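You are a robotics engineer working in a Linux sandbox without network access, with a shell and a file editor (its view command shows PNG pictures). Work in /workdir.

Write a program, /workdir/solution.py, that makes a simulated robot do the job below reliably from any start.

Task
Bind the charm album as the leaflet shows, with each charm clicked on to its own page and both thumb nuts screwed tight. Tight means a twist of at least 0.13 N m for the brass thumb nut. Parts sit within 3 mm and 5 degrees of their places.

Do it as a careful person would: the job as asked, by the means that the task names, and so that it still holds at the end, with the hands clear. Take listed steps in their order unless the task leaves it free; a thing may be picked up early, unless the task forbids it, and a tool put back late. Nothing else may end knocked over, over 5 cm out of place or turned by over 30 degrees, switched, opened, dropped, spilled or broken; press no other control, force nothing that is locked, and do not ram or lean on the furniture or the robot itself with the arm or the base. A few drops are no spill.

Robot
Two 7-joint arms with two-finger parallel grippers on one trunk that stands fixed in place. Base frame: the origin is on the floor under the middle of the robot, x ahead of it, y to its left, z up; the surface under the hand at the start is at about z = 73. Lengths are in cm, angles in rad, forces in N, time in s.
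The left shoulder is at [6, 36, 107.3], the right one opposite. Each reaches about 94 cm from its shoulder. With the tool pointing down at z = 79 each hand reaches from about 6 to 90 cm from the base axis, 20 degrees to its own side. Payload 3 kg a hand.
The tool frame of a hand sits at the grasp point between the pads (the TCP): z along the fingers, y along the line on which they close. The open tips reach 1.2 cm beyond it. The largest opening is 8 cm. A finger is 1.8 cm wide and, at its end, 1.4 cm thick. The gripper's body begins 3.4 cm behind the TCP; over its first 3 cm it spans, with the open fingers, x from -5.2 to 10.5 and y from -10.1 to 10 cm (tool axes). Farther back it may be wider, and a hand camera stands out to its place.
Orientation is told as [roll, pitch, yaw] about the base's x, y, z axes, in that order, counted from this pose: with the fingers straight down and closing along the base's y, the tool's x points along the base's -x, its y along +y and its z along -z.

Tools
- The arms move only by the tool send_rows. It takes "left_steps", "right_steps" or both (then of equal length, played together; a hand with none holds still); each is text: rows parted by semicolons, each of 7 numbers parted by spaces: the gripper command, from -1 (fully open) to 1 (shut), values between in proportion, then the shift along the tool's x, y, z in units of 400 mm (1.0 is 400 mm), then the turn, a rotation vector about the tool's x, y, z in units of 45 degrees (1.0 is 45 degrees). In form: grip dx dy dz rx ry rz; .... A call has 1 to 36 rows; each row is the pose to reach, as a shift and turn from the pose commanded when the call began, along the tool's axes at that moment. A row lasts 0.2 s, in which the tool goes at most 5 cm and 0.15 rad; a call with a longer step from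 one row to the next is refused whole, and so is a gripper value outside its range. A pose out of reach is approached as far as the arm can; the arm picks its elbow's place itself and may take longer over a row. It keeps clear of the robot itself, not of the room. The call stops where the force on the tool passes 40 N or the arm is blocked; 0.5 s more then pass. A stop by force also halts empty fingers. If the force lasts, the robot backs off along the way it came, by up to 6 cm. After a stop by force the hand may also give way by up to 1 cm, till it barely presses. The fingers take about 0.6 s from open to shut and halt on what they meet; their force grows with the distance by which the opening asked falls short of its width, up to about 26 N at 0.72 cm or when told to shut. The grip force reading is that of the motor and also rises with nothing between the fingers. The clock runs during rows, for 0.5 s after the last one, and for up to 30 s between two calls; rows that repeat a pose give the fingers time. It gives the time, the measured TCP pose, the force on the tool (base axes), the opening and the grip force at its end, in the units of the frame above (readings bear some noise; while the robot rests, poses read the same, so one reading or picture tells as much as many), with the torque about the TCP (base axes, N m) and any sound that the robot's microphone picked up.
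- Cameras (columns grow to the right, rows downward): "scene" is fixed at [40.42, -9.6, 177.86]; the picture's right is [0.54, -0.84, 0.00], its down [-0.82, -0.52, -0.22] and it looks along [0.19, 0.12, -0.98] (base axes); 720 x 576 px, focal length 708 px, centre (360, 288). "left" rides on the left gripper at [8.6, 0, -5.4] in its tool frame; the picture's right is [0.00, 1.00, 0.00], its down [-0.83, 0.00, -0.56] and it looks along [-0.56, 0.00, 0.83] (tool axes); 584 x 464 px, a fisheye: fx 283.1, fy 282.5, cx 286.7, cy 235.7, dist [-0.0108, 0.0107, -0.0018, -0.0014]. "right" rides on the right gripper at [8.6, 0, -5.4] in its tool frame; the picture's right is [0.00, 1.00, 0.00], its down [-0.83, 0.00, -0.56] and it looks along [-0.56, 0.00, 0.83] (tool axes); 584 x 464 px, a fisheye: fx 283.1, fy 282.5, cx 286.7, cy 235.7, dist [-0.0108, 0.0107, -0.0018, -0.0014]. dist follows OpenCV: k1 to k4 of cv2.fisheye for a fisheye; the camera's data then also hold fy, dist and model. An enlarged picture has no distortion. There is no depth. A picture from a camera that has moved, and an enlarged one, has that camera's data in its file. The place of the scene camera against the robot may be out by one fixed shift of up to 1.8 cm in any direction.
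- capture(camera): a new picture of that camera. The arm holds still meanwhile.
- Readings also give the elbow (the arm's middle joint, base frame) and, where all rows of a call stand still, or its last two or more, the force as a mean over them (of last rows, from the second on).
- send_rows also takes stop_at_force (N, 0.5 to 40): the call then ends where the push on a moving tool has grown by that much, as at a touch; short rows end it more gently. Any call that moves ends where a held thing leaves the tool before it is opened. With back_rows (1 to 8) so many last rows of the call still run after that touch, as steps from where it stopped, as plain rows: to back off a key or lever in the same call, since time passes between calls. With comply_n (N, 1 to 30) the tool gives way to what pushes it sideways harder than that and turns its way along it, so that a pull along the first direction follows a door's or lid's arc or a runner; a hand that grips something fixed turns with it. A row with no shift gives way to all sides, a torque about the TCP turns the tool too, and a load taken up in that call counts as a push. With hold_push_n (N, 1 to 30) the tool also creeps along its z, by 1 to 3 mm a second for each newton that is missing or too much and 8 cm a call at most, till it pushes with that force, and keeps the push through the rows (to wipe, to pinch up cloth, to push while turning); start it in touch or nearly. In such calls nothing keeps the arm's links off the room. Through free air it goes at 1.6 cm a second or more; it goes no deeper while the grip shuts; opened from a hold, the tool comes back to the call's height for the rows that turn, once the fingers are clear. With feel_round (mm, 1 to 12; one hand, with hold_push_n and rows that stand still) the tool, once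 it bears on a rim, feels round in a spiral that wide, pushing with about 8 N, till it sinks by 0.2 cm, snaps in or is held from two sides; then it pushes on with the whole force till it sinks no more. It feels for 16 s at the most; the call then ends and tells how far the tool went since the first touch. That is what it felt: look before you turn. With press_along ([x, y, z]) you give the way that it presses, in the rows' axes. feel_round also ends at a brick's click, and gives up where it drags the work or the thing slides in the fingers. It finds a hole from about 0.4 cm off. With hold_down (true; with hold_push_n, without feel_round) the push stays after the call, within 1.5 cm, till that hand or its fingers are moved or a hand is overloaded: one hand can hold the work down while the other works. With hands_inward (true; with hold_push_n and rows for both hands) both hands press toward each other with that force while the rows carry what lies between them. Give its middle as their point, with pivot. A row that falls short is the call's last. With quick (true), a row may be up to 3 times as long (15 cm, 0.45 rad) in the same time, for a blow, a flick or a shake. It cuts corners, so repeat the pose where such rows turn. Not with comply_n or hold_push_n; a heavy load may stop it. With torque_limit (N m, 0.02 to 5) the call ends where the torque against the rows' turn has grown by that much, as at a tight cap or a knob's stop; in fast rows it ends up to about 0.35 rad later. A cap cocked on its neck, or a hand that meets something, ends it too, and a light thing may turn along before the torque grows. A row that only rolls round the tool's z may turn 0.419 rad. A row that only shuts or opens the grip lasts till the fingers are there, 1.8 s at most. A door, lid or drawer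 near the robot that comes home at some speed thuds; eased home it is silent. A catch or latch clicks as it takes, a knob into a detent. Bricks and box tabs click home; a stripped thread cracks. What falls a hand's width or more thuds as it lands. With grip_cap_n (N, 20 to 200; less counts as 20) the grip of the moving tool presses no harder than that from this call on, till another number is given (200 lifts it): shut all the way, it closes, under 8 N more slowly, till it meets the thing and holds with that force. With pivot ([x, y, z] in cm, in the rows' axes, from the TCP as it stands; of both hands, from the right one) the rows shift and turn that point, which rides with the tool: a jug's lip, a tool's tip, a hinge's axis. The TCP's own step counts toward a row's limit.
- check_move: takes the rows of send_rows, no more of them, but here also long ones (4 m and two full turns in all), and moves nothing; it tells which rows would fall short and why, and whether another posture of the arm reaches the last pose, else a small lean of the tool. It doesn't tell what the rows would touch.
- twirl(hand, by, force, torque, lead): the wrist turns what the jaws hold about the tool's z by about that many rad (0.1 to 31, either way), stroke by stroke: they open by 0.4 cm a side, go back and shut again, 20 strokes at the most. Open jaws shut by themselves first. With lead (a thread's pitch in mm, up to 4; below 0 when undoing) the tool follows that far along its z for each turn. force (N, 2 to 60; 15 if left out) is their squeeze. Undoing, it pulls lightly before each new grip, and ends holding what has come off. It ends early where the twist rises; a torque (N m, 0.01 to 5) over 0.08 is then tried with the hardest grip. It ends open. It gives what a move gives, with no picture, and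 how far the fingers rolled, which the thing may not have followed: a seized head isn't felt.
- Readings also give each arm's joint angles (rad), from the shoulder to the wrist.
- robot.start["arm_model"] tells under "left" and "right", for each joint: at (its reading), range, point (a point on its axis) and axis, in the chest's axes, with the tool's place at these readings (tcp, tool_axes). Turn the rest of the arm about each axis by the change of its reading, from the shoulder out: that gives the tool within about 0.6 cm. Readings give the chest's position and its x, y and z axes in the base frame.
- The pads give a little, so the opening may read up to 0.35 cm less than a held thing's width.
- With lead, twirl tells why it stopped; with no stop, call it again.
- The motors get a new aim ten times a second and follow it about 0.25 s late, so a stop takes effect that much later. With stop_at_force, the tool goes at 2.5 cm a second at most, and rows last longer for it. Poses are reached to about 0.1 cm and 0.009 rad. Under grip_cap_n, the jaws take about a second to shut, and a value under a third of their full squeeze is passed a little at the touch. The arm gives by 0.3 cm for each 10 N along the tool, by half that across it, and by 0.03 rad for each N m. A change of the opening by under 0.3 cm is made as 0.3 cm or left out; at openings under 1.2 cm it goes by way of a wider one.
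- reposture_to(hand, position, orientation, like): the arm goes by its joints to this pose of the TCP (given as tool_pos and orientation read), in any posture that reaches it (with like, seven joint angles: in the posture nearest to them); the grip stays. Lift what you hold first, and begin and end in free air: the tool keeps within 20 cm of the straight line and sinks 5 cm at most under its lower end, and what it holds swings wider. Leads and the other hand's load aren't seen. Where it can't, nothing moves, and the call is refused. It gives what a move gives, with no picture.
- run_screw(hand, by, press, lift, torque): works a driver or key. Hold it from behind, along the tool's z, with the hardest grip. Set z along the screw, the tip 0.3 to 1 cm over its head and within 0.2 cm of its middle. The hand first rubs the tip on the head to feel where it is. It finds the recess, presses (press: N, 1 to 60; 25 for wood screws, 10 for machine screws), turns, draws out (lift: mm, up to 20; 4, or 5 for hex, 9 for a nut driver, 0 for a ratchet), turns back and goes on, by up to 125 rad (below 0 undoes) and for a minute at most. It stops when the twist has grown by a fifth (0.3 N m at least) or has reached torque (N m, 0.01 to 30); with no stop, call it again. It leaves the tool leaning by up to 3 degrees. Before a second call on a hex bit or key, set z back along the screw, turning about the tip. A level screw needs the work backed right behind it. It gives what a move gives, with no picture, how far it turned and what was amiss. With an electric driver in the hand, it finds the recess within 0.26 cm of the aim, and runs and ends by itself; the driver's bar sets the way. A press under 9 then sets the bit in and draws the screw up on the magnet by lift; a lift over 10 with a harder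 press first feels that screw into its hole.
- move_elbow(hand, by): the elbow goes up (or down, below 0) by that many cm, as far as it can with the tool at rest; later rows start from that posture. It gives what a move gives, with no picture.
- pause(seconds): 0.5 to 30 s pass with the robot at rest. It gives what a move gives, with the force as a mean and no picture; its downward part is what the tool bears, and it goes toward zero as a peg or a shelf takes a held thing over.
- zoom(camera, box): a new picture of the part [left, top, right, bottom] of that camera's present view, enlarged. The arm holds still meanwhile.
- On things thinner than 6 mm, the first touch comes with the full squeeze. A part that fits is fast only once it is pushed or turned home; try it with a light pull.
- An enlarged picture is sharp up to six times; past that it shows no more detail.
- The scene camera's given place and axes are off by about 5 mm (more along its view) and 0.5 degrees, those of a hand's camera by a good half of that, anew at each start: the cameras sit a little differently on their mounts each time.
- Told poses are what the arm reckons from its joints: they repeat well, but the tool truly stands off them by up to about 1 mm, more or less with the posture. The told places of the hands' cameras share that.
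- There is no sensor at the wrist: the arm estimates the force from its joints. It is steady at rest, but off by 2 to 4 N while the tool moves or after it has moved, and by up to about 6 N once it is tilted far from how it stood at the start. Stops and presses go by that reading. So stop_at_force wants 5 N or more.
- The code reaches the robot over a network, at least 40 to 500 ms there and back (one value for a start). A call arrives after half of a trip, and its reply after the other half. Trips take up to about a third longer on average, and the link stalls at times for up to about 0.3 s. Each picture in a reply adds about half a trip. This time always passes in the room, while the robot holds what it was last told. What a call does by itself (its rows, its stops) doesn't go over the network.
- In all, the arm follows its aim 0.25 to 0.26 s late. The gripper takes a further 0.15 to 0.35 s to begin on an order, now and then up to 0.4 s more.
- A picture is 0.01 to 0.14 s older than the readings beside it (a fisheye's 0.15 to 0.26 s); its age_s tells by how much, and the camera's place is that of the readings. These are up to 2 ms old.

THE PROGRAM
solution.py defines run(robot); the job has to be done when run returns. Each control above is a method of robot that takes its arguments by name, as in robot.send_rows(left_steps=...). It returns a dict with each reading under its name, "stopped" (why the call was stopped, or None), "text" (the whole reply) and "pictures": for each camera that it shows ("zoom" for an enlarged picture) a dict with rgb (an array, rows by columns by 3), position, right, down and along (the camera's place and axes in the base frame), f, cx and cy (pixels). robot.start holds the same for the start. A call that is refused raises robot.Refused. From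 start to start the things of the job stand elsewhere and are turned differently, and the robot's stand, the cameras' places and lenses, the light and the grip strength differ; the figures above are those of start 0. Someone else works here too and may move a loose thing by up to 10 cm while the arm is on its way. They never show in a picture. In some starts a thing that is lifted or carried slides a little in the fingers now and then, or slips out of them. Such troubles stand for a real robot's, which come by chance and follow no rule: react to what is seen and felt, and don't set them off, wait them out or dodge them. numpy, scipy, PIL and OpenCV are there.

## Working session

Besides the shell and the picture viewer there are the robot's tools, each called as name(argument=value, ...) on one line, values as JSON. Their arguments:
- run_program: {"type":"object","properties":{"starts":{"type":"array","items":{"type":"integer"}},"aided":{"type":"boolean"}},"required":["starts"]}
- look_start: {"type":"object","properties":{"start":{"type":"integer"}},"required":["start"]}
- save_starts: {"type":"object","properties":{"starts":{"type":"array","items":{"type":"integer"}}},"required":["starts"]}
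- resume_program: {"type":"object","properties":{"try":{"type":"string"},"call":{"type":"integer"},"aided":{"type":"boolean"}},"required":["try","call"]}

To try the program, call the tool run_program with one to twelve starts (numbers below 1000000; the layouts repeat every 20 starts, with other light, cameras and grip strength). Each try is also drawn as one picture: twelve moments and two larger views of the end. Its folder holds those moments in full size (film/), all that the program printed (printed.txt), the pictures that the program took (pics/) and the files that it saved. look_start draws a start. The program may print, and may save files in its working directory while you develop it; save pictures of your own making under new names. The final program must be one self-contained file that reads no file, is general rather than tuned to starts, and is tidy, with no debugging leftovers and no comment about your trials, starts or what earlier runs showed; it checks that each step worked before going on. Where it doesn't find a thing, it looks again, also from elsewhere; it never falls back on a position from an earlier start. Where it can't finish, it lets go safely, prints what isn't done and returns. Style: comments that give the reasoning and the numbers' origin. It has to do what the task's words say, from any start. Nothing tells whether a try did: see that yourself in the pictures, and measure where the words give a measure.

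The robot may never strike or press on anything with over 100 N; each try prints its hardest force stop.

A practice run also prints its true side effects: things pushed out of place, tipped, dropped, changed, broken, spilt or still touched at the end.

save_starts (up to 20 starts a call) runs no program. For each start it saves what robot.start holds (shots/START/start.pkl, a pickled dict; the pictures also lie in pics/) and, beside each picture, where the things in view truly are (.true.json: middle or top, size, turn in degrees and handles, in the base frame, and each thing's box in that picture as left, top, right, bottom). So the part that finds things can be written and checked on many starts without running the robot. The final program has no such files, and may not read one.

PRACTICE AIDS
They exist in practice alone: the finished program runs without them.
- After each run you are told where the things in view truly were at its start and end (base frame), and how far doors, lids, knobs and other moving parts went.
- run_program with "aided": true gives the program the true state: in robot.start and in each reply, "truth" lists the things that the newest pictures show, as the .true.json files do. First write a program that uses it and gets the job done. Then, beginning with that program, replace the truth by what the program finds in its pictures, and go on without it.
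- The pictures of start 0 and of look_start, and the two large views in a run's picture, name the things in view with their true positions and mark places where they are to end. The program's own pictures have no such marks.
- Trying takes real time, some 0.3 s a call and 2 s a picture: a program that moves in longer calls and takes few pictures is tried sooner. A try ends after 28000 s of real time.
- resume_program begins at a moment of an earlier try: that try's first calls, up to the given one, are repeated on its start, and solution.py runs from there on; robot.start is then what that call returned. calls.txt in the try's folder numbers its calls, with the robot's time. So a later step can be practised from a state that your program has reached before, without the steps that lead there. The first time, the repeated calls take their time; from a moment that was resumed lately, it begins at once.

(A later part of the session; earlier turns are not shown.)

```bash
cd /workdir && ls -la . src exp dev && wc -l src/* && cat src/s1_geometry.py src/s2_vision.py
```

```text
.:
total 120
drwxr-xr-x 10 agent agent  4096 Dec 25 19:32 .
drwxr-xr-x 22 root  root   4096 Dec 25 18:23 ..
-rw-r--r--  1 agent agent  2156 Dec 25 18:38 base.py
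drwxr-xr-x  2 agent agent  4096 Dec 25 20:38 dev
drwxr-xr-x  2 agent agent  4096 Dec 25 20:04 exp
-rwxr-xr-x  1 agent agent   159 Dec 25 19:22 mk.sh
-rw-r--r--  1 agent agent   746 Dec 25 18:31 mont.py
drwxr-xr-x  2 agent agent  4096 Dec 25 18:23 pics
drwxr-xr-x 27 agent agent  4096 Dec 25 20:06 runs
drwxr-xr-x 22 agent agent  4096 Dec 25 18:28 shots
-rw-r--r--  1 agent agent   701 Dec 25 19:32 show.py
-rw-r--r--  1 agent agent 57524 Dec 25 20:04 solution.py
drwxr-xr-x  2 agent agent  4096 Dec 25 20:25 src
drwxr-xr-x  3 agent agent  4096 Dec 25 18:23 start0
drwxr-xr-x  2 agent agent  4096 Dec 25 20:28 v

dev:
total 40240
drwxr-xr-x  2 agent agent     4096 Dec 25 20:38 .
drwxr-xr-x 10 agent agent     4096 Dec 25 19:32 ..
-rw-r--r--  1 agent agent 41048968 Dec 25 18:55 c1.pkl
-rw-r--r--  1 agent agent     2188 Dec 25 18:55 c1.py
-rw-r--r--  1 agent agent     3665 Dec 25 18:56 c2.py
-rw-r--r--  1 agent agent      781 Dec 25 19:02 c3.py
-rw-r--r--  1 agent agent      874 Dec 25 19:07 c4.py
-rw-r--r--  1 agent agent     1460 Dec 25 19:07 c5.py
-rw-r--r--  1 agent agent     1571 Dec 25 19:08 c6.py
-rw-r--r--  1 agent agent     3794 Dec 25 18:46 collect1.py
-rw-r--r--  1 agent agent     1662 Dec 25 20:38 f1.py
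-rw-r--r--  1 agent agent      520 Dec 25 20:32 f2.py
-rw-r--r--  1 agent agent     3213 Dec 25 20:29 found0.pkl
-rw-r--r--  1 agent agent     3213 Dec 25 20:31 found11.pkl
-rw-r--r--  1 agent agent     3054 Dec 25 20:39 found13.pkl
-rw-r--r--  1 agent agent     3213 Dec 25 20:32 found14.pkl
-rw-r--r--  1 agent agent     3213 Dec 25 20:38 found15.pkl
-rw-r--r--  1 agent agent     3213 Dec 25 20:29 found2.pkl
-rw-r--r--  1 agent agent     3213 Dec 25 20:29 found3.pkl
-rw-r--r--  1 agent agent     3213 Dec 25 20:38 found4.pkl
-rw-r--r--  1 agent agent     3213 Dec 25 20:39 found5.pkl
-rw-r--r--  1 agent agent     3213 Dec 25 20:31 found7.pkl
-rw-r--r--  1 agent agent      962 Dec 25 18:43 g0.py
-rw-r--r--  1 agent agent      440 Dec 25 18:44 g1.npy
-rw-r--r--  1 agent agent     2252 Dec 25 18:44 g1.py
-rw-r--r--  1 agent agent     1225 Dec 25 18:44 g2.py
-rw-r--r--  1 agent agent      633 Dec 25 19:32 h1.py
-rw-r--r--  1 agent agent     1213 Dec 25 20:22 k1.py
-rw-r--r--  1 agent agent      803 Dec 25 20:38 lib.py
-rw-r--r--  1 agent agent      453 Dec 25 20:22 m0.py
-rw-r--r--  1 agent agent      360 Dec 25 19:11 m1.py
-rw-r--r--  1 agent agent      746 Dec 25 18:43 mont.py
-rw-r--r--  1 agent agent     6693 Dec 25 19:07 mounts.pkl
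-rw-r--r--  1 agent agent     3059 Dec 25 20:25 p1.py
-rw-r--r--  1 agent agent      811 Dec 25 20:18 r1.py
-rw-r--r--  1 agent agent      822 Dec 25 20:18 r2.py
-rw-r--r--  1 agent agent      607 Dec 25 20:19 r3.py
-rw-r--r--  1 agent agent     2608 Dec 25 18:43 vis0.py

exp:
total 36
drwxr-xr-x  2 agent agent 4096 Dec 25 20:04 .
drwxr-xr-x 10 agent agent 4096 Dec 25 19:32 ..
-rw-r--r--  1 agent agent 2044 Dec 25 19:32 dbg.py
-rw-r--r--  1 agent agent  782 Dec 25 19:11 e1.py
-rw-r--r--  1 agent agent 3344 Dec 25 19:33 e2.py
-rw-r--r--  1 agent agent 1431 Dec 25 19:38 e3.py
-rw-r--r--  1 agent agent 1370 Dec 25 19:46 e4.py
-rw-r--r--  1 agent agent 5174 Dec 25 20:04 e5.py

src:
total 92
drwxr-xr-x  2 agent agent  4096 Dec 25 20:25 .
drwxr-xr-x 10 agent agent  4096 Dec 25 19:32 ..
-rw-r--r--  1 agent agent  8207 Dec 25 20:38 s1_geometry.py
-rw-r--r--  1 agent agent 13365 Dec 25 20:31 s2_vision.py
-rw-r--r--  1 agent agent  9306 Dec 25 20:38 s3_hands.py
-rw-r--r--  1 agent agent  9247 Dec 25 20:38 s4_bench.py
-rw-r--r--  1 agent agent  7825 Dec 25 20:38 s5_plan.py
-rw-r--r--  1 agent agent  8482 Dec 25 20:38 s6_survey.py
-rw-r--r--  1 agent agent  9764 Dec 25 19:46 s7_job.py
  213 src/s1_geometry.py
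  262 src/s2_vision.py
  188 src/s3_hands.py
  178 src/s4_bench.py
  155 src/s5_plan.py
  154 src/s6_survey.py
  181 src/s7_job.py
 1331 total
import re
from collections import namedtuple
from functools import lru_cache

import cv2
import numpy as np
from numpy.linalg import inv, norm
from scipy.optimize import least_squares
from scipy.spatial.transform import Rotation

UP = np.array([0.0, 0.0, 1.0])


class Trouble(Exception):
    """A step did not work; the text says which and how."""


# --------------------------------------------------------------------------- poses (4 x 4, cm)

def pose(position=(0, 0, 0), rotation=None):
    result = np.eye(4)
    result[:3, 3] = position
    if rotation is not None:
        result[:3, :3] = rotation
    return result


def turn(axis, degrees):
    return pose(rotation=Rotation.from_euler(axis, degrees, degrees=True).as_matrix())


def twist(six):
    """The pose of a shift (cm) and a rotation vector (rad)."""
    return pose(six[:3], Rotation.from_rotvec(six[3:]).as_matrix())


def untwist(frame):
    return np.r_[frame[:3, 3], Rotation.from_matrix(frame[:3, :3]).as_rotvec()]


def apply(frame, points):
    return np.asarray(points, float) @ frame[:3, :3].T + frame[:3, 3]


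def raised(frame, height):
    return pose(UP * height) @ frame


def apart(a, b):
    """Distance (cm) and angle (degrees) between two poses."""
    six = untwist(inv(a) @ b)
    return norm(six[:3]), np.degrees(norm(six[3:]))


def tilt(frame):
    """Degrees between the frame's z and the vertical, whichever way up."""
    return np.degrees(np.arccos(min(1.0, abs(frame[2, 2]))))


def heading(frame):
    return np.degrees(np.arctan2(frame[1, 0], frame[0, 0]))


def wrap(angle, period=360.0):
    return (angle + period / 2) % period - period / 2


def grid(*axes):
    return np.stack(np.meshgrid(*axes, indexing="ij"), -1).reshape(-1, len(axes)).astype(float)


def span(reach, step):
    count = int(round(reach / step))
    return np.arange(-count, count + 1) * step


# --------------------------------------------------------------------------- shapes

def polar(radii, degrees):
    angles = np.radians(degrees)
    return np.c_[np.cos(angles), np.sin(angles)] * np.reshape(radii, (-1, 1))


def toothed(count, profile):
    """An outline that repeats a profile of (degrees, radius) corners count times."""
    angles, radii = np.array(profile, float).T
    return np.vstack([polar(radii, angles + k * 360 / count) for k in range(count)])


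def along_outline(corners, spacing):
    """Points along a closed outline, clear of its corners, and their tangents."""
    points, tangents = [], []
    for a, b in zip(corners, np.roll(corners, -1, 0)):
        count = max(1, round(norm(b - a) / spacing))
        points.append(a + np.outer((np.arange(count) + 0.5) / count, b - a))
        tangents.append(np.tile((b - a) / norm(b - a), (count, 1)))
    return np.vstack(points), np.vstack(tangents)


def circle(centre, radius, count=16):
    """A clockwise ring, so that as a hole it has the material on its left like an outline."""
    angles = -np.arange(count) * 360 / count
    return centre + polar(radius, angles), polar(1, angles - 90)


def at_height(flat, height=0.0):
    return np.c_[flat, np.full(len(flat), height)]


class Plate:
    """A flat part: an outline with round holes, given a thickness. The origin is its middle.

    It looks the same after a turn by period degrees (0: any), and turned over about its x. A pinch is a
    line through two opposite walls: its direction in degrees and how far it passes from the middle.
    """

    def __init__(self, corners, thick, holes, bore, period, pinches, spacing=0.2):
        self.corners, self.thick, self.period = np.array(corners, float), thick, period
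        self.holes, self.pinches = np.array(holes, float), pinches
        self.radius = norm(self.corners, axis=1).max()
        rim = along_outline(self.corners, spacing)
        rings = [circle(hole, bore) for hole in self.holes]
        self.points = np.vstack([rim[0]] + [ring[0] for ring in rings])
        self.tangents = np.vstack([rim[1]] + [ring[1] for ring in rings])
        self.on_rim = np.arange(len(self.points)) < len(rim[0])
        inner = grid(*[span(0.7 * half, 0.9) for half in self.box()[:2]])
        face = np.vstack([self.corners, rim[0], self.holes, inner])
        self.solid = np.vstack([at_height(face, thick / 2), at_height(face, -thick / 2)])

    def box(self):
        return np.r_[np.abs(self.corners).max(0), self.thick / 2]

    def edges(self, eyes):
        """Points and tangents of both faces' edges, and which of them each eye (n x 3) sees."""
        outward = self.tangents[:, ::-1] * [1, -1]
        rays = eyes[:, None, :2] - self.points
        # The far face's rim shows where the wall turns to the eye by 15 degrees or more.
        wall = ((rays * outward).sum(2) > 0.25 * norm(rays, axis=2)) & self.on_rim
        half = self.thick / 2
        seen = np.hstack([wall | (side * eyes[:, 2:] > half) for side in (1, -1)])
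        points = np.vstack([at_height(self.points, half), at_height(self.points, -half)])
        return points, np.vstack([at_height(self.tangents)] * 2), seen


# All sizes were measured in enlarged pictures. Pages, strips and the album share their axes: x runs
# from the spine to the tag hole, z is up.
SPINE_X, POST_Y, PIN_X = -5.3, 2.0, 2.4
POST_RADIUS, POST_TIP_RADIUS, POST_HEIGHT = 0.25, 0.15, 6.35
PIN_HEIGHT = 0.65
# The posts' thread ends in a small ledge this far under their tips, on which a hole can catch.
LEDGE = 0.91
PAGE = Plate([(-6.2, -2.9), (4.7, -2.9), (6.2, -1.4), (6.2, 1.4), (4.7, 2.9), (-6.2, 2.9)], 0.3,
             [(SPINE_X, -POST_Y), (SPINE_X, POST_Y), (5.3, 0)], 0.3, 360, grid([90], (-SPINE_X, 3, 0, -3)), 0.3)
STRIP = Plate([(-0.9, -2.9), (0.9, -2.9), (0.9, 2.9), (-0.9, 2.9)], 0.8,
              [(0, -POST_Y), (0, POST_Y)], 0.3, 180, [(90, 0), *grid([0], span(2.1, 0.7))])
ANY_WAY = grid(np.arange(0, 180, 15), [0])
NUT = Plate(toothed(40, [(0, 0.88)]), 1.1, [(0, 0)], 0.28, 0, ANY_WAY)


def charm(count, profile, period, pinches=ANY_WAY):
    return Plate(toothed(count, profile), 0.8, [(0, 0)], 0.29, period, pinches)


RING = charm(40, [(0, 1.2)], 0)
FLOWER = charm(6, [(0, 1.3), (7.5, 1.28), (15, 1.22), (22.5, 1.13), (30, 1.02), (37.5, 1.13),
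                   (45, 1.22), (52.5, 1.28)], 60)
HEXAGON = charm(6, [(0, 1.35)], 60, grid([30, 90, 150], [0]))
SUN = charm(12, [(0, 1.4), (15, 1.05)], 30)
COG = charm(10, [(-11.25, 1.1), (-4.75, 1.4), (4.75, 1.4), (11.25, 1.1)], 36)


class Posts:
    """The two posts from a height up, with the back cover's edges while it lies bare."""

    radius, period = 8.0, 360

    def __init__(self, height=0.0):
        self.height = height

    def edges(self, eyes):
        points, tangents = [], []
        if self.height == 0:
            flat = np.abs(PAGE.points[:, 0] - SPINE_X) > 0.31
            points, tangents = [at_height(PAGE.points[flat])], [at_height(PAGE.tangents[flat])]
        heights = np.linspace(self.height + 0.1, POST_HEIGHT - 0.25, 20)
        for foot in PAGE.holes[:2]:
            ray = eyes[:, :2].mean(0) - foot
            for side in (1, -1):
                flank = foot + side * POST_RADIUS * ray[::-1] * [1, -1] / norm(ray)
                points.append(np.c_[np.tile(flank, (len(heights), 1)), heights])
                tangents.append(np.tile(UP, (len(heights), 1)))
            ring, ring_tangents = circle(foot, POST_TIP_RADIUS)
            points.append(at_height(ring, POST_HEIGHT))
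            tangents.append(at_height(ring_tangents))
        points = np.vstack(points)
        return points, np.vstack(tangents), np.ones((len(eyes), len(points)), bool)


class Lines:
    """Straight edges, each given by its two ends, that show from any side."""

    period = 360

    def __init__(self, ends, spacing):
        points, tangents = [], []
        for a, b in np.array(ends, float):
            count = max(1, round(norm(b - a) / spacing))
            points.append(a + np.outer((np.arange(count) + 0.5) / count, b - a))
            tangents.append(np.tile((b - a) / norm(b - a), (count, 1)))
        self.points, self.tangents = np.vstack(points), np.vstack(tangents)

    def edges(self, eyes):
        return self.points, self.tangents, np.ones((len(eyes), len(self.points)), bool)


# --------------------------------------------------------------------------- pictures and edge fits

def camera_pose(picture):
    axes = np.array([picture["right"], picture["down"], picture["along"]], float).T
    return pose(picture["position"], Rotation.from_matrix(axes).as_matrix())


def pixels(lens, points):
    """Where points, given in the camera's frame, fall in its picture."""
    flat = points[..., :2] / np.maximum(points[..., 2:], 1e-3)
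    if "dist" in lens:
        off = np.maximum(norm(points[..., :2], axis=-1, keepdims=True), 1e-9)
        angle = np.arctan2(off, points[..., 2:])
        bent = angle * (1 + sum(k * angle ** (2 * i + 2) for i, k in enumerate(lens["dist"])))
        flat = points[..., :2] / off * bent
    return flat * [lens["f"], lens.get("fy", lens["f"])] + [lens["cx"] - 0.5, lens["cy"] - 0.5]


def sample(image, places):
    return cv2.remap(image, places.astype(np.float32), None, cv2.INTER_LINEAR,
                     borderMode=cv2.BORDER_REPLICATE)


def behind_box(eye, points, frame, half):
    """Which points a box (its pose and half sizes) hides from the eye."""
    start, ends = apply(inv(frame), eye), apply(inv(frame), points)
    rays = ends - start
    rays[np.abs(rays) < 1e-9] = 1e-9
    a, b = (-np.asarray(half) - start) / rays, (np.asarray(half) - start) / rays
    enter, leave = np.minimum(a, b).max(-1), np.maximum(a, b).min(-1)
    return (enter < leave) & (enter < 1) & (leave > 0)


class View:
    """A picture, its camera's pose, and the boxes (fingers, a held part) that are in the way."""

    def __init__(self, picture, camera, screens=()):
        self.picture, self.camera, self.screens = picture, camera, list(screens)
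        self.rgb = picture["rgb"]
        self.cache = {}

    def project(self, points):
        return pixels(self.picture, apply(inv(self.camera), points))

    def shows(self, points, border=3):
        places = self.project(points)
        seen = ((places > border) & (places < np.array(self.rgb.shape[1::-1]) - border)).all(-1)
        for frame, half in self.screens:
            seen &= ~behind_box(self.camera[:3, 3], points, frame, half)
        return seen

    def scale(self, point):
        """Pixels to the cm at that point."""
        return self.picture["f"] / max(apply(inv(self.camera), point)[2], 1.0)

    def blurred(self, sigma):
        sigma = round(max(sigma, 0.75) * 4) / 4
        if sigma not in self.cache:
            self.cache[sigma] = cv2.GaussianBlur(self.rgb.astype(np.float32), (0, 0), sigma)
        return self.cache[sigma], sigma

    def tones(self, greys):
        """Hue, saturation and lightness against the grey that most of those points show."""
        if "tones" not in self.cache:
            image = self.blurred(1)[0] + 1
            greys = greys[self.shows(greys)]
            grey = np.median(sample(image, self.project(greys)[None]) if len(greys) > 20 else image, (0, 1))
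            red, green, blue = np.moveaxis(np.log(image / grey), 2, 0)
            x, y = red - green, (red + green) / 2 - blue
            self.cache["tones"] = np.degrees(np.arctan2(y, x)), np.hypot(x, y), (image / grey).mean(2)
        return self.cache["tones"]

    def nearness(self, shrink):
        """For 8 directions, how near (0 to 100) each place of the shrunk picture is to such an edge."""
        if ("near", shrink) not in self.cache:
            # Edges are traced at twice the size, so that a hole's or a tooth's still come apart.
            fine = min(1.0, 2 * shrink)
            small = cv2.resize(self.rgb.astype(np.float32), None, fx=fine, fy=fine,
                               interpolation=cv2.INTER_AREA)
            small = cv2.GaussianBlur(small, (0, 0), 0.8)
            dx, dy = cv2.Sobel(small, cv2.CV_32F, 1, 0), cv2.Sobel(small, cv2.CV_32F, 0, 1)
            best = (dx ** 2 + dy ** 2).argmax(2)[..., None]
            dx, dy = (np.take_along_axis(d, best, 2)[..., 0] for d in (dx, dy))
            edge = cv2.Canny(dx.astype(np.int16), dy.astype(np.int16), 16, 32, L2gradient=True) > 0
            direction = np.degrees(np.arctan2(dx, -dy))
            maps = []
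            for k in range(8):
                such = edge & (np.abs(wrap(direction - k * 22.5, 180)) < 22.5)
                away = cv2.distanceTransform((~such).astype(np.uint8), cv2.DIST_L2, 3)
                near = np.clip(1 - away * shrink / fine / 2.5, 0, 1) * 100
                maps.append(cv2.resize(near, None, fx=shrink / fine, fy=shrink / fine,
                                       interpolation=cv2.INTER_AREA).astype(np.uint8))
            self.cache["near", shrink] = np.array(maps)
        return self.cache["near", shrink]

    def trace(self, points, tangents, reach):
        """Seeks an edge within reach (cm) across each tangent.

        Gives the normal (camera frame) of the plane through the camera and the edge found, so that
        its product with a point is the miss in cm, and whether there was an edge at all.
        """
        places = self.project(points)
        along = self.project(points + 0.01 * tangents) - places
        along /= norm(along, axis=1, keepdims=True) + 1e-12
        across = along[:, ::-1] * [1, -1]
        width = max(2.5, reach * self.scale(points.mean(0)))
        image, sigma = self.blurred(width / 8)
        offsets = np.linspace(-width, width, 25)
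        step = offsets[1] - offsets[0]
        line = places[:, None] + across[:, None] * offsets[:, None]
        slope = np.zeros((len(points), len(offsets), 3), np.float32)
        for aside in (-1, 0, 1):
            there = line + aside * sigma * along[:, None]
            slope += sample(image, there + sigma * across[:, None])
            slope -= sample(image, there - sigma * across[:, None])
        slope = norm(slope, axis=2) / 3
        before, middle, after = slope[:, :-2], slope[:, 1:-1], slope[:, 2:]
        # A change under 6 grey levels is grain or the soft edge of a shadow.
        peak = (middle > before) & (middle >= after) & (middle > 6)
        liking = peak * np.sqrt(middle) * np.exp(-1.5 * (offsets[1:-1] / width) ** 2)
        pick = np.arange(len(points)), liking.argmax(1)
        bend = np.minimum(before[pick] - 2 * middle[pick] + after[pick], -1e-6)
        shift = offsets[1:-1][pick[1]] + step * (before[pick] - after[pick]) / (2 * bend)
        found = peak.any(1)
        edge = places + across * np.where(found, shift, 0)[:, None]
        flat = (edge - [self.picture["cx"] - 0.5, self.picture["cy"] - 0.5]) / self.picture["f"]
        planes = np.c_[across, -(across * flat).sum(1)]
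        return planes / norm(planes, axis=1, keepdims=True), found


def visible_edges(shape, frame, view):
    """The shape's edge points and tangents (its own frame) that the view shows."""
    points, tangents, seen = shape.edges(apply(inv(frame), view.camera[:3, 3])[None])
    seen = seen[0] & view.shows(apply(frame, points))
    return points[seen], tangents[seen]


def search(shape, views, frames, shifts, step, keep):
    """Tries every pose with every shift on a grid of step cm, and gives the best unlike ones."""
    frames = np.array(frames)
    middle = frames[:, :3, 3].mean(0)
    total = np.zeros((len(frames), len(shifts)), np.float32)
    for view in views:
        shrink = min(1.0, round(1 / (step * view.scale(middle)), 2))
        moves = np.rint((view.project(middle + shifts) - view.project(middle)) * shrink).astype(int)
        wide = np.abs(moves).max()
        maps = np.pad(view.nearness(shrink), ((0, 1), (wide, wide), (wide, wide)))
        windows = np.lib.stride_tricks.sliding_window_view(maps, (2 * wide + 1,) * 2, (1, 2))
        eyes = np.einsum("hji,hj->hi", frames[:, :3, :3], view.camera[:3, 3] - frames[:, :3, 3])
        points, tangents, seen = shape.edges(eyes)
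        sums = np.zeros((len(frames), 2 * wide + 1, 2 * wide + 1), np.uint16)
        counts = np.zeros(len(frames))
        for i in np.flatnonzero(seen.any(0)):
            point = frames[:, :3, :3] @ points[i] + frames[:, :3, 3]
            place = view.project(point)
            along = view.project(point + 0.01 * frames[:, :3, :3] @ tangents[i]) - place
            direction = np.rint(np.arctan2(along[:, 1], along[:, 0]) * 8 / np.pi).astype(int) % 8
            u, v = np.clip(np.rint((place + 0.5) * shrink - 0.5).astype(int), 0,
                           np.array(windows.shape[2:0:-1]) - 1).T
            shown = seen[:, i] & view.shows(point)
            sums += windows[np.where(shown, direction, 8), v, u]
            counts += shown
        # Each point costs 35, so a pose gains by explaining more edge, not by showing more of it.
        total += sums[:, moves[:, 1] + wide, moves[:, 0] + wide] - 35 * counts[:, None]
    best = total.argmax(1)
    found = []
    for h in np.argsort(-total.max(1))[:40 * keep]:
        frame = pose(shifts[best[h]]) @ frames[h]
        if all(apart(frame, other)[0] > 3 * step or twisted(shape, frame, other) > 14
               for other in found):
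            found.append(frame)
        if len(found) == keep:
            break
    return found


def twisted(shape, a, b):
    """Degrees by which two poses of a shape differ, not counting what looks the same."""
    between = inv(a) @ b
    spin = abs(wrap(heading(between), shape.period)) if shape.period else 0.0
    return max(tilt(between), spin)


def refine(shape, views, frame, doubt, reaches, expected=None):
    """Draws a pose to the edges in the views; doubt (6 sigmas) ties it to the expected pose.

    Gives the pose and the share of its visible edge that lies on an edge in the pictures.
    """
    expected = frame if expected is None else expected
    share = 0.0
    for reach in reaches:
        seen = []
        for view in views:
            points, tangents = visible_edges(shape, frame, view)
            if len(points):
                planes, found = view.trace(apply(frame, points), tangents @ frame[:3, :3].T, reach)
                slack = max(reach / 3, 0.8 / view.scale(frame[:3, 3]))
                seen.append((points, planes @ view.camera[:3, :3].T, view.camera[:3, 3], found, slack))
        if sum(len(entry[0]) for entry in seen) < 20:
            return frame, 0.0
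        for _ in range(3):
            matrix = np.diag(1 / np.square(doubt))
            pull = -matrix @ untwist(inv(expected) @ frame)
            hits = []
            for points, planes, eye, found, slack in seen:
                miss = ((apply(frame, points) - eye) * planes).sum(1)
                local = planes @ frame[:3, :3]
                slopes = np.c_[local, np.cross(points, local)]
                weight = found / (1 + (miss / slack) ** 2) ** 2 / (3 * slack) ** 2
                matrix = matrix + slopes.T @ (slopes * weight[:, None])
                pull = pull - slopes.T @ (weight * miss)
                hits.append(found & (np.abs(miss) < 1.2 * slack))
            frame = frame @ twist(np.linalg.solve(matrix, pull))
        share = float(np.concatenate(hits).mean())
    return frame, share


REACHES = (0.2, 0.15, 0.1, 0.07, 0.045, 0.045)
LOOSE = np.array([1.0, 1.0, 1.0, 0.5, 0.5, 0.5])
LEVEL = np.array([1.0, 1.0, 0.15, 0.004, 0.004, 0.5])
STILL = np.zeros((1, 3))


def locate(shape, views, frames, shifts, doubt, step=0.1, keep=3, guess=None):
    """The best fit, and its share, from the best of the poses and shifts tried and from a guess."""
    starts = ([] if guess is None else [guess]) + search(shape, views, frames, shifts, step, keep)
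    return max((refine(shape, views, frame, doubt, REACHES) for frame in starts), key=lambda fit: fit[1])


def held_fit(shape, view, tool, load):
    """Fits a held part, which may have slid along the pads, pivoted between them or, if round, spun."""
    pivot = pose((0, 0, load[2, 3]))
    loads = [pivot @ turn("y", angle) @ inv(pivot) @ load for angle in span(15, 2.5 if shape is PAGE else 7.5)]
    if shape.period and len(shape.holes) == 1:
        loads = [one @ turn("z", yaw) for one in loads for yaw in span(shape.period / 2, 6)]
    # So near the camera a shift changes the whole look, so each is tried as a pose of its own.
    frames = [tool @ pose(shift) @ one for shift in grid(span(0.9, 0.15), [0], span(0.45, 0.15)) for one in loads]
    frame, share = locate(shape, [view], frames, STILL, np.array([0.3, 0.3, 0.2, 0.1, 0.1, 0.3]), 0.08, 4,
                          tool @ load)
    return inv(tool) @ frame, share


def spins(shape, frame, step=0.3):
    """The pose turned about its own z in steps that move the rim by step cm at most."""
    if not shape.period:
        return [frame]
    count = int(np.ceil(np.radians(shape.period) * shape.radius / step)) + 1
    return [frame @ turn("z", shape.period * k / count) for k in range(count)]


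def any_way_up(shape, position, step):
    """Poses with the part's axis anywhere from upright to level, some 10 degrees apart, and spun about it."""
    spun = np.array(spins(shape, np.eye(4), step))
    frames = []
    for lean in range(0, 91, 10):
        count = max(1, round(36 * np.sin(np.radians(lean))))
        frames += [pose(position) @ turn("z", way) @ turn("y", lean) @ spun for way in np.arange(count) * 360 / count]
    frames = np.concatenate(frames)
    # Nothing here is high enough to prop a part's end more than 2 cm over its middle.
    return frames[np.abs(frames[:, 2, :3] @ shape.solid.T).max(1) < 2.3]
```

```bash
cd /workdir && cat src/s3_hands.py src/s4_bench.py
```

```text
# --------------------------------------------------------------------------- hands

DOWN = pose(rotation=np.diag([-1.0, 1.0, -1.0]))
TIP = 1.2
OPEN, SHUT = 8.0, 0.0


def tool_pose(position, yaw=0.0, swing=(0, 0, 0)):
    """The tool pointing down, turned by yaw (degrees), then leant by a level rotation vector."""
    return twist(np.r_[position, swing]) @ turn("z", yaw) @ DOWN


def swing_of(tool):
    axis = np.cross(-UP, tool[:3, 2])
    return axis / max(norm(axis), 1e-9) * np.arctan2(norm(axis), -tool[2, 2])


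# The hand as boxes (low corner, high corner) in the tool's frame, measured in the other hand's pictures:
# the body in two steps, the block on its back, the camera and its stalk, and the wrist.
BODY = [((-1.9, -10.2, -5.5), (1.9, 10.2, -3.4)), ((-2.8, -10.4, -11.0), (2.8, 10.4, -5.5)),
        ((-5.2, -1.8, -8.5), (-2.8, 1.8, -4.3)), ((7.2, -2.2, -8.4), (10.9, 2.2, -4.6)),
        ((2.8, -0.8, -10.0), (7.2, 0.8, -7.0)), ((-4.4, -4.4, -14.0), (4.4, 4.4, -10.7)),
        ((-8.0, -9.0, -24.0), (8.0, 9.0, -14.0))]


def finger_boxes(gap, thick, top, end, wide=0.9):
    return [((-wide, gap / 2, top), (wide, gap / 2 + thick, end)),
            ((-wide, -gap / 2 - thick, top), (wide, -gap / 2, end))]


def finger_ends(gap):
    return finger_boxes(gap, 1.4, -0.6, TIP)


def finger_roots(gap):
    return finger_boxes(gap, 2.6, -3.4, -0.6, wide=1.05)


def pad_edges(gap):
    """The edges of the open pads that the hand's own camera sees, as fitted in enlarged pictures."""
    ends = np.array([((0.845, 0.98, -0.4), (0.845, 0.98, 0.85)), ((0.75, 0.83, -0.59), (-0.7, 0.83, -0.59)),
                     ((-0.895, 0.2, -0.56), (-0.895, 0.6, -0.56)),
                     ((0.845, 0.25, 0.985), (0.845, 0.75, 0.985))]) + (0, gap / 2, 0)
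    return Lines(np.vstack([ends, ends * (1, -1, 1)]), 0.06)


class Hand:
    """One arm with its gripper and camera."""

    def __init__(self, robot, side):
        self.robot, self.side, self.sign = robot, side, 1 if side == "left" else -1
        self.shoulder = (np.array(robot.start["chest position"])
                         + robot.start["arm_model"][side]["point"][0] @ np.array(robot.start["chest axes"]))
        self.lens = robot.start["pictures"][side]
        # What it holds: the part, its pose in the tool's frame and its width between the jaws.
        self.opening, self.part, self.load, self.width = OPEN, None, None, None
        self.sounds, self.beyond = [], []
        self.home = tool_pose((self.shoulder[0] + 36, self.shoulder[1] + 16 * self.sign, self.shoulder[2] - 2))
        self.note(robot.start)
        self.mount = inv(self.tool) @ camera_pose(self.lens)

    def note(self, reply):
        angles = reply[self.side + "_orientation"]
        self.tool = pose(reply[self.side + "_tool_pos"], Rotation.from_euler("xyz", angles).as_matrix()) @ DOWN
        self.gap = reply[self.side + "_finger_gap"]
        self.sounds += re.findall(r"\w+", str(reply.get("heard", "")))
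        self.reply = reply
        return reply["stopped"]

    def ask(self, control, **arguments):
        try:
            return getattr(self.robot, control)(**arguments)
        except self.robot.Refused as refusal:
            raise Trouble(f"the {self.side} arm refused {control}: {refusal}") from refusal

    def holds(self):
        """The pads give by up to 0.35 cm, and they sink between a charm's teeth by a little more."""
        return self.part is not None and self.width - 0.65 < self.gap < self.width + 0.3

    def wrist(self, tool):
        """The tool's yaw, and how far that is from the middle of the last joint's range.

        That joint runs from -209 to 119 degrees, so its middle is 45 degrees off the arm's own heading.
        """
        out = tool[:2, 3] - self.shoulder[:2]
        middle = np.degrees(np.arctan2(out[1], out[0])) - 45 * self.sign
        off = wrap(heading(twist(np.r_[0, 0, 0, -swing_of(tool)]) @ tool @ DOWN) - middle)
        return middle + off, off

    def stretch(self, tool):
        """Shoulder to wrist, which is 21 cm behind the TCP and 8.8 cm off the tool's axis (arm_model)."""
        out = tool[:3, 3] - 21 * tool[:3, 2] - self.shoulder
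        along = out @ tool[:3, 2]
        return np.hypot(along, norm(out - along * tool[:3, 2]) - 8.8)

    def reaches(self, tool):
        """Within the arm's 72 cm and the last joint's range, with some to spare, and not where it fell short."""
        return (self.stretch(tool) < 70.0 and abs(self.wrist(tool)[1]) < 150
                and not any(np.less(apart(tool, other), (7, 12)).all() for other in self.beyond))

    def way(self, stops, step, spin):
        """Poses through the stops, at most step cm and spin rad apart, that keep the wrist in its range."""
        poses = []
        for a, b in zip([self.tool] + stops, stops):
            ends = np.array([np.r_[t[:3, 3], self.wrist(t)[0], swing_of(t)] for t in (a, b)])
            change = ends[1] - ends[0]
            count = max(norm(change[:3]) / step, (np.radians(abs(change[3])) + norm(change[4:])) / spin)
            between = np.linspace(*ends, int(count) + 2)[1:]
            poses += [tool_pose(row[:3], row[3], row[4:]) for row in between]
        return poses

    def rows(self, poses):
        units = np.repeat([40.0, np.pi / 4], 3)
        rows = [np.r_[1 - self.opening / 4, untwist(inv(self.tool) @ p) / units] for p in poses]
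        return {self.side + "_steps": "; ".join(" ".join(f"{v:.5f}" for v in row) for row in rows)}

    def move(self, *stops, step=4.8, grip=None, **options):
        """Sets the jaws first if asked, then goes through the stops. Gives why it stopped early, or None."""
        poses = self.way(list(stops), step, 0.14) + [stops[-1]]
        if grip is not None:
            self.opening, poses = grip, [self.tool] * 2 + poses
        while poses:
            # A row's turn is counted from the call's start, so a call has to end short of a half turn.
            count = next((i for i, p in enumerate(poses[:36]) if apart(self.tool, p)[1] > 160), 36)
            stopped = self.note(self.ask("send_rows", **self.rows(poses[:count]), **options))
            if stopped:
                return stopped
            poses = poses[count:]
        return None

    def touch(self, tool):
        """Moves gently, and stops at a push of 7 N: the force reading itself wanders by up to 4."""
        return self.move(tool, step=0.45, stop_at_force=7)

    def screens(self, tool):
        """Boxes that hide things from the camera: the fingers, the gripper's body and, last, what they hold."""
        boxes = np.array(finger_ends(self.gap) + finger_roots(self.gap) + BODY[:2])
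        screens = [(tool @ pose((low + high) / 2), (high - low) / 2 + 0.08) for low, high in boxes]
        return screens + ([(tool @ self.load, self.part.shape.box() + 0.15)] if self.part else [])

    def picture(self, box=None):
        """A view placed by the arm's own reading, so that seeing and moving share their errors."""
        if box is None:
            picture = self.ask("capture", camera=self.side)["pictures"][self.side]
        else:
            picture = self.ask("zoom", camera=self.side, box=box)["pictures"]["zoom"]
        return View(picture, self.tool @ self.mount, self.screens(self.tool))

    def look(self, points, margin):
        """An enlarged picture that takes in the points with a margin (cm) round them."""
        corners = (np.reshape(points, (-1, 1, 3)) + margin * np.vstack([np.eye(3), -np.eye(3)])).reshape(-1, 3)
        places = pixels(self.lens, apply(inv(self.tool @ self.mount), corners))
        size = self.lens["rgb"].shape[1::-1]
        low = np.clip(places.min(0), 0, np.subtract(size, 40))
        high = np.clip(places.max(0), low + 40, size)
        return self.picture([int(v) for v in (*low, *high)])


def fit_mount(mount, pads, pad_shots, page, page_shots):
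    """Where a camera truly sits on its hand. A shot is a view with the tool's pose.

    The pads, which ride with the tool, fix the camera's place; a page that lies level and is seen from
    several places fixes how it is turned. Gives the mount, the page's pose and the share of edges that fit.
    """
    for reach in REACHES:
        traced = []
        for shape, (view, tool) in [(pads, s) for s in pad_shots] + [(PAGE, s) for s in page_shots]:
            view.camera = tool @ mount
            frame = page if shape is PAGE else tool
            points, tangents = visible_edges(shape, frame, view)
            planes, found = view.trace(apply(frame, points), tangents @ frame[:3, :3].T,
                                       reach if shape is PAGE else min(reach, 0.07))
            traced.append((shape, tool, points[found], planes[found]))

        def changed(x):
            return mount @ twist(x[:6]), page @ twist([*x[6:9], 0, 0, x[9]])

        def misses(x):
            camera, lying = changed(x)
            return np.concatenate([
                (apply(inv(camera) @ (inv(tool) @ lying if shape is PAGE else np.eye(4)), points) * planes).sum(1)
                for shape, tool, points, planes in traced] + [0.01 * x])

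        fit = least_squares(misses, np.zeros(10), loss="cauchy", f_scale=reach / 4)
        mount, page = changed(fit.x)
    return mount, page, float(np.mean(np.abs(fit.fun) < 0.03))


# --------------------------------------------------------------------------- the bench and its heights

# The board's frame has the album's axes; its origin is the middle of the back cover's top in the jig.
BOARD_Z, TABLE_Z, RAILS_Z, JIG_Z = -0.6, -1.7, 0.3, 0.4
BOARD_LOW, BOARD_HIGH = np.array([-40.0, -17.65]), np.array([40.0, 13.35])
# The leaflet is a sheet that leans back from its foot; its frame is the middle of that foot.
LEAFLET_WIDTH, LEAFLET_LENGTH, LEAFLET_SLOPE, LEAFLET_Z = 42.4, 30.3, 60.0, -1.3

# Ranges of hue (degrees), saturation and lightness as View.tones gives them, against the board's grey.
# Each is the measured colour with some 10 degrees and a third to spare. Brass also shows as a pale glare.
COLOURS = {
    "wood": [(53, 70, 0.40, 0.74, 0.6, 1.6)], "brass": [(66, 88, 0.76, 2.0, 0.4, 2.5), (72, 100, 0.2, 2.0, 1.5, 3.0)],
    "purple": [(-55, -20, 0.25, 0.8, 0.4, 1.6)], "white": [(-180, 180, 0.0, 0.18, 1.3, 3.0)],
    "teal": [(-176, -146, 0.33, 1.0, 0.5, 1.6)], "red": [(22, 42, 0.85, 2.5, 0.3, 1.2)],
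    "blue": [(-142, -112, 0.3, 1.1, 0.5, 1.4)], "yellow": [(68, 88, 0.8, 2.5, 0.6, 1.8)],
    "green": [(96, 135, 0.3, 1.0, 0.5, 1.3)], "pink": [(8, 42, 0.25, 0.7, 1.0, 2.0)],
    "black": [(-180, 180, 0.0, 0.45, 0.2, 0.66)],
}
# The leaflet's leaves from the bottom up: the page, the place of its rails on the board, and its charm.
# A strip goes under each page.
LEAVES = [("blue", (20, 8), "gold ring", "brass", RING), ("yellow", (-20, -1.5), "purple flower", "purple", FLOWER),
          ("green", (20, -11), "white hexagon", "white", HEXAGON), ("pink", (-20, 8), "teal sun", "teal", SUN),
          ("black", (20, -1.5), "red cog", "red", COG)]
LEAF = STRIP.thick + PAGE.thick
STACK = len(LEAVES) * LEAF
# A nut slips this far on to its post before the thread takes it.
NUT_ENTRY = 0.37
RAILS = {colour: pose((*place, RAILS_Z + PAGE.thick / 2)) for colour, place, *_ in LEAVES}


def block(low, high):
    return grid(*zip(low, high))


class Part:
    """One of the loose things.

    Its frame is None while it is held or lost; last is then where it was last known to be. It is rough
    while it needs a close look before it is taken. Its seat is its pose on the album or, if it has one,
    on its page.
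    """

    def __init__(self, name, colour, shape, seat=None, page=None):
        self.name, self.colour, self.shape, self.seat, self.page = name, colour, shape, seat, page
        self.frame = self.last = None
        self.rough = self.held = self.bound = False

    def solid(self):
        return apply(self.frame, self.shape.solid)

    def lose(self, place):
        self.frame, self.last, self.held = None, place, False


def strip_seat(level):
    return pose((SPINE_X, 0, level * LEAF + STRIP.thick / 2))


@lru_cache(maxsize=None)
def skin(boxes, spacing):
    """Points over all faces of some boxes but their backs (low z, toward the wrist)."""
    points = []
    for low, high in boxes:
        inside = grid(*[np.linspace(a, b, int((b - a) / spacing) + 2) for a, b in zip(low, high)])
        points.append(inside[(np.isclose(inside, high).any(1) | np.isclose(inside, low)[:, :2].any(1))])
    return np.vstack(points)


def finger_skin(gap, spare=0.0):
    """The room that the fingers' ends sweep between a gap and that much more on each side."""
    return skin(tuple(finger_boxes(round(gap, 1), 1.4 + spare, -0.6, TIP)), 0.4)


class Terrain:
    """The height of things over the table, as a map. What clears it can come and go straight from above."""

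    CELL, SIZE = 0.1, 1300

    def __init__(self, board, solids):
        self.corner = board[:2, 3] - self.CELL * self.SIZE / 2
        self.heights = np.full((self.SIZE, self.SIZE), board[2, 3] + TABLE_Z, np.float32)
        for solid in sorted(solids, key=lambda points: points[:, 2].max()):
            hull = cv2.convexHull(self.cells(solid)[:, ::-1].astype(np.int32))
            cv2.fillConvexPoly(self.heights, hull, float(solid[:, 2].max()))
        # Sideways margins: 0.1 cm for the fingers, whose place is known best, and 0.6 cm for the rest.
        self.tight, self.wide = (cv2.dilate(self.heights, cv2.getStructuringElement(cv2.MORPH_ELLIPSE, (n, n)))
                                 for n in (3, 13))

    def cells(self, points):
        return np.clip(np.rint((points[..., :2] - self.corner) / self.CELL).astype(int), 0, self.SIZE - 1)

    def sunk(self, points, heights):
        """How far the deepest of the points (last axis but one) lies under the map."""
        cells = self.cells(points)
        return (heights[cells[..., 0], cells[..., 1]] - points[..., 2]).max(-1)

    def body_lift(self, tool):
        return self.sunk(apply(tool, skin(tuple(BODY), 0.8)), self.wide) + 0.3

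    def lift(self, tool, gap, spare=0.0):
        """How far the hand would have to rise from that pose to touch nothing; below 0 it is clear."""
        roots = skin(tuple(finger_roots(round(gap + 2 * spare, 1))), 0.4)
        return max(self.sunk(apply(tool, finger_skin(gap, round(spare, 1))), self.tight),
                   self.sunk(apply(tool, roots), self.tight) + 0.2, self.body_lift(tool))

    def crowding(self, tool):
        """A small cost for a pose whose body stands over something near, as the posts."""
        return 0.3 * max(0.0, 2 + self.body_lift(tool))


class Bench:
    """What is known of the work place."""

    def __init__(self):
        self.strips = [Part("spine strip", "wood", STRIP, strip_seat(len(LEAVES) - 1)) for _ in LEAVES]
        self.pages = [Part(colour + " page", colour, PAGE, pose(UP * ((level + 1) * LEAF - PAGE.thick / 2)))
                      for level, colour in enumerate(RAILS)]
        # In the leaflet a corner or tooth of each charm points along its page; the cog's is 12.75 degrees off.
        on_pin = pose((PIN_X, 0, (PAGE.thick + COG.thick) / 2))
        self.charms = [Part(name, colour, shape, on_pin @ turn("z", 12.75 * (shape is COG)), page)
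                       for (_, _, name, colour, shape), page in zip(LEAVES, self.pages)]
        self.nuts = [Part("thumb nut", "brass", NUT, pose((*hole, POST_HEIGHT - NUT_ENTRY + NUT.thick / 2)))
                     for hole in PAGE.holes[:2]]
        self.parts = self.pages + self.nuts + self.charms + self.strips
        self.board = self.album = self.leaflet = None

    def seat(self, part):
        if part.page is None:
            return self.album @ part.seat
        return (part.page.frame if part.page.bound else self.seat(part.page)) @ part.seat

    def stack(self):
        """How high the album's spine is so far."""
        return sum(part.shape.thick for part in self.strips + self.pages if part.bound)

    def floor(self, place):
        """The height of the board or, beside it, of the table."""
        inside = apply(inv(self.board), (*place[:2], 0))[:2]
        on_board = (inside > BOARD_LOW).all() and (inside < BOARD_HIGH).all()
        return self.board[2, 3] + (BOARD_Z if on_board else TABLE_Z)

    def bears(self, shape, frame):
        """Whether a part can lie like that: flat, with its middle borne and no corner inside the board."""
        under = frame[2, 3] - shape.thick / 2
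        floors = [self.floor(corner) for corner in apply(frame, at_height(0.85 * shape.corners))]
        return tilt(frame) < 4 and abs(under - self.floor(frame[:3, 3])) < 0.4 and under > max(floors) - 0.4

    def jig_solids(self):
        """The jig's corner blocks, the back cover with its charm, and the posts."""
        blocks = [block((4.3, 1.0, BOARD_Z), (7.1, 3.8, JIG_Z)) * (*sides, 1) for sides in grid((1, -1), (1, -1))]
        cover = [PAGE.solid - UP * PAGE.thick / 2, COG.solid + (PIN_X, 0, COG.thick / 2)]
        for hole in PAGE.holes[:2]:
            ring = hole + polar(POST_RADIUS, np.arange(0, 360, 45))
            cover.append(np.vstack([at_height(ring), at_height(ring, POST_HEIGHT)]))
        return [apply(self.board, solid) for solid in blocks] + [apply(self.album, solid) for solid in cover]

    def leaflet_solids(self):
        """The leaflet in narrow bands. Till it is found, it counts as a wall along the board's far edge."""
        frame, half = self.leaflet, LEAFLET_WIDTH / 2
        if frame is None:
            frame, half = self.board @ pose((0, BOARD_HIGH[1] + 1, LEAFLET_Z)), BOARD_HIGH[0]
        return [apply(frame @ turn("x", LEAFLET_SLOPE), block((-half, up - 0.5, -0.5), (half, up, 0.1)))
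                for up in np.arange(0.5, LEAFLET_LENGTH + 0.5, 0.5)]

    def terrain(self, without=(), more=()):
        solids = [apply(self.board, block((*BOARD_LOW, TABLE_Z), (*BOARD_HIGH, BOARD_Z)))]
        solids += [apply(self.board @ rails, block((-5.5, -2.5, -1), (5.5, 2.5, -PAGE.thick / 2)))
                   for rails in RAILS.values()]
        solids += self.jig_solids() + self.leaflet_solids() + list(more)
        for part in self.parts:
            if part not in without and part.frame is not None:
                solids.append(part.solid())
                if part.shape is PAGE:
                    solids.append(apply(part.frame, block((PIN_X - 0.25, -0.25, 0),
                                                          (PIN_X + 0.25, 0.25, PAGE.thick / 2 + PIN_HEIGHT))))
        return Terrain(self.board, solids)
```

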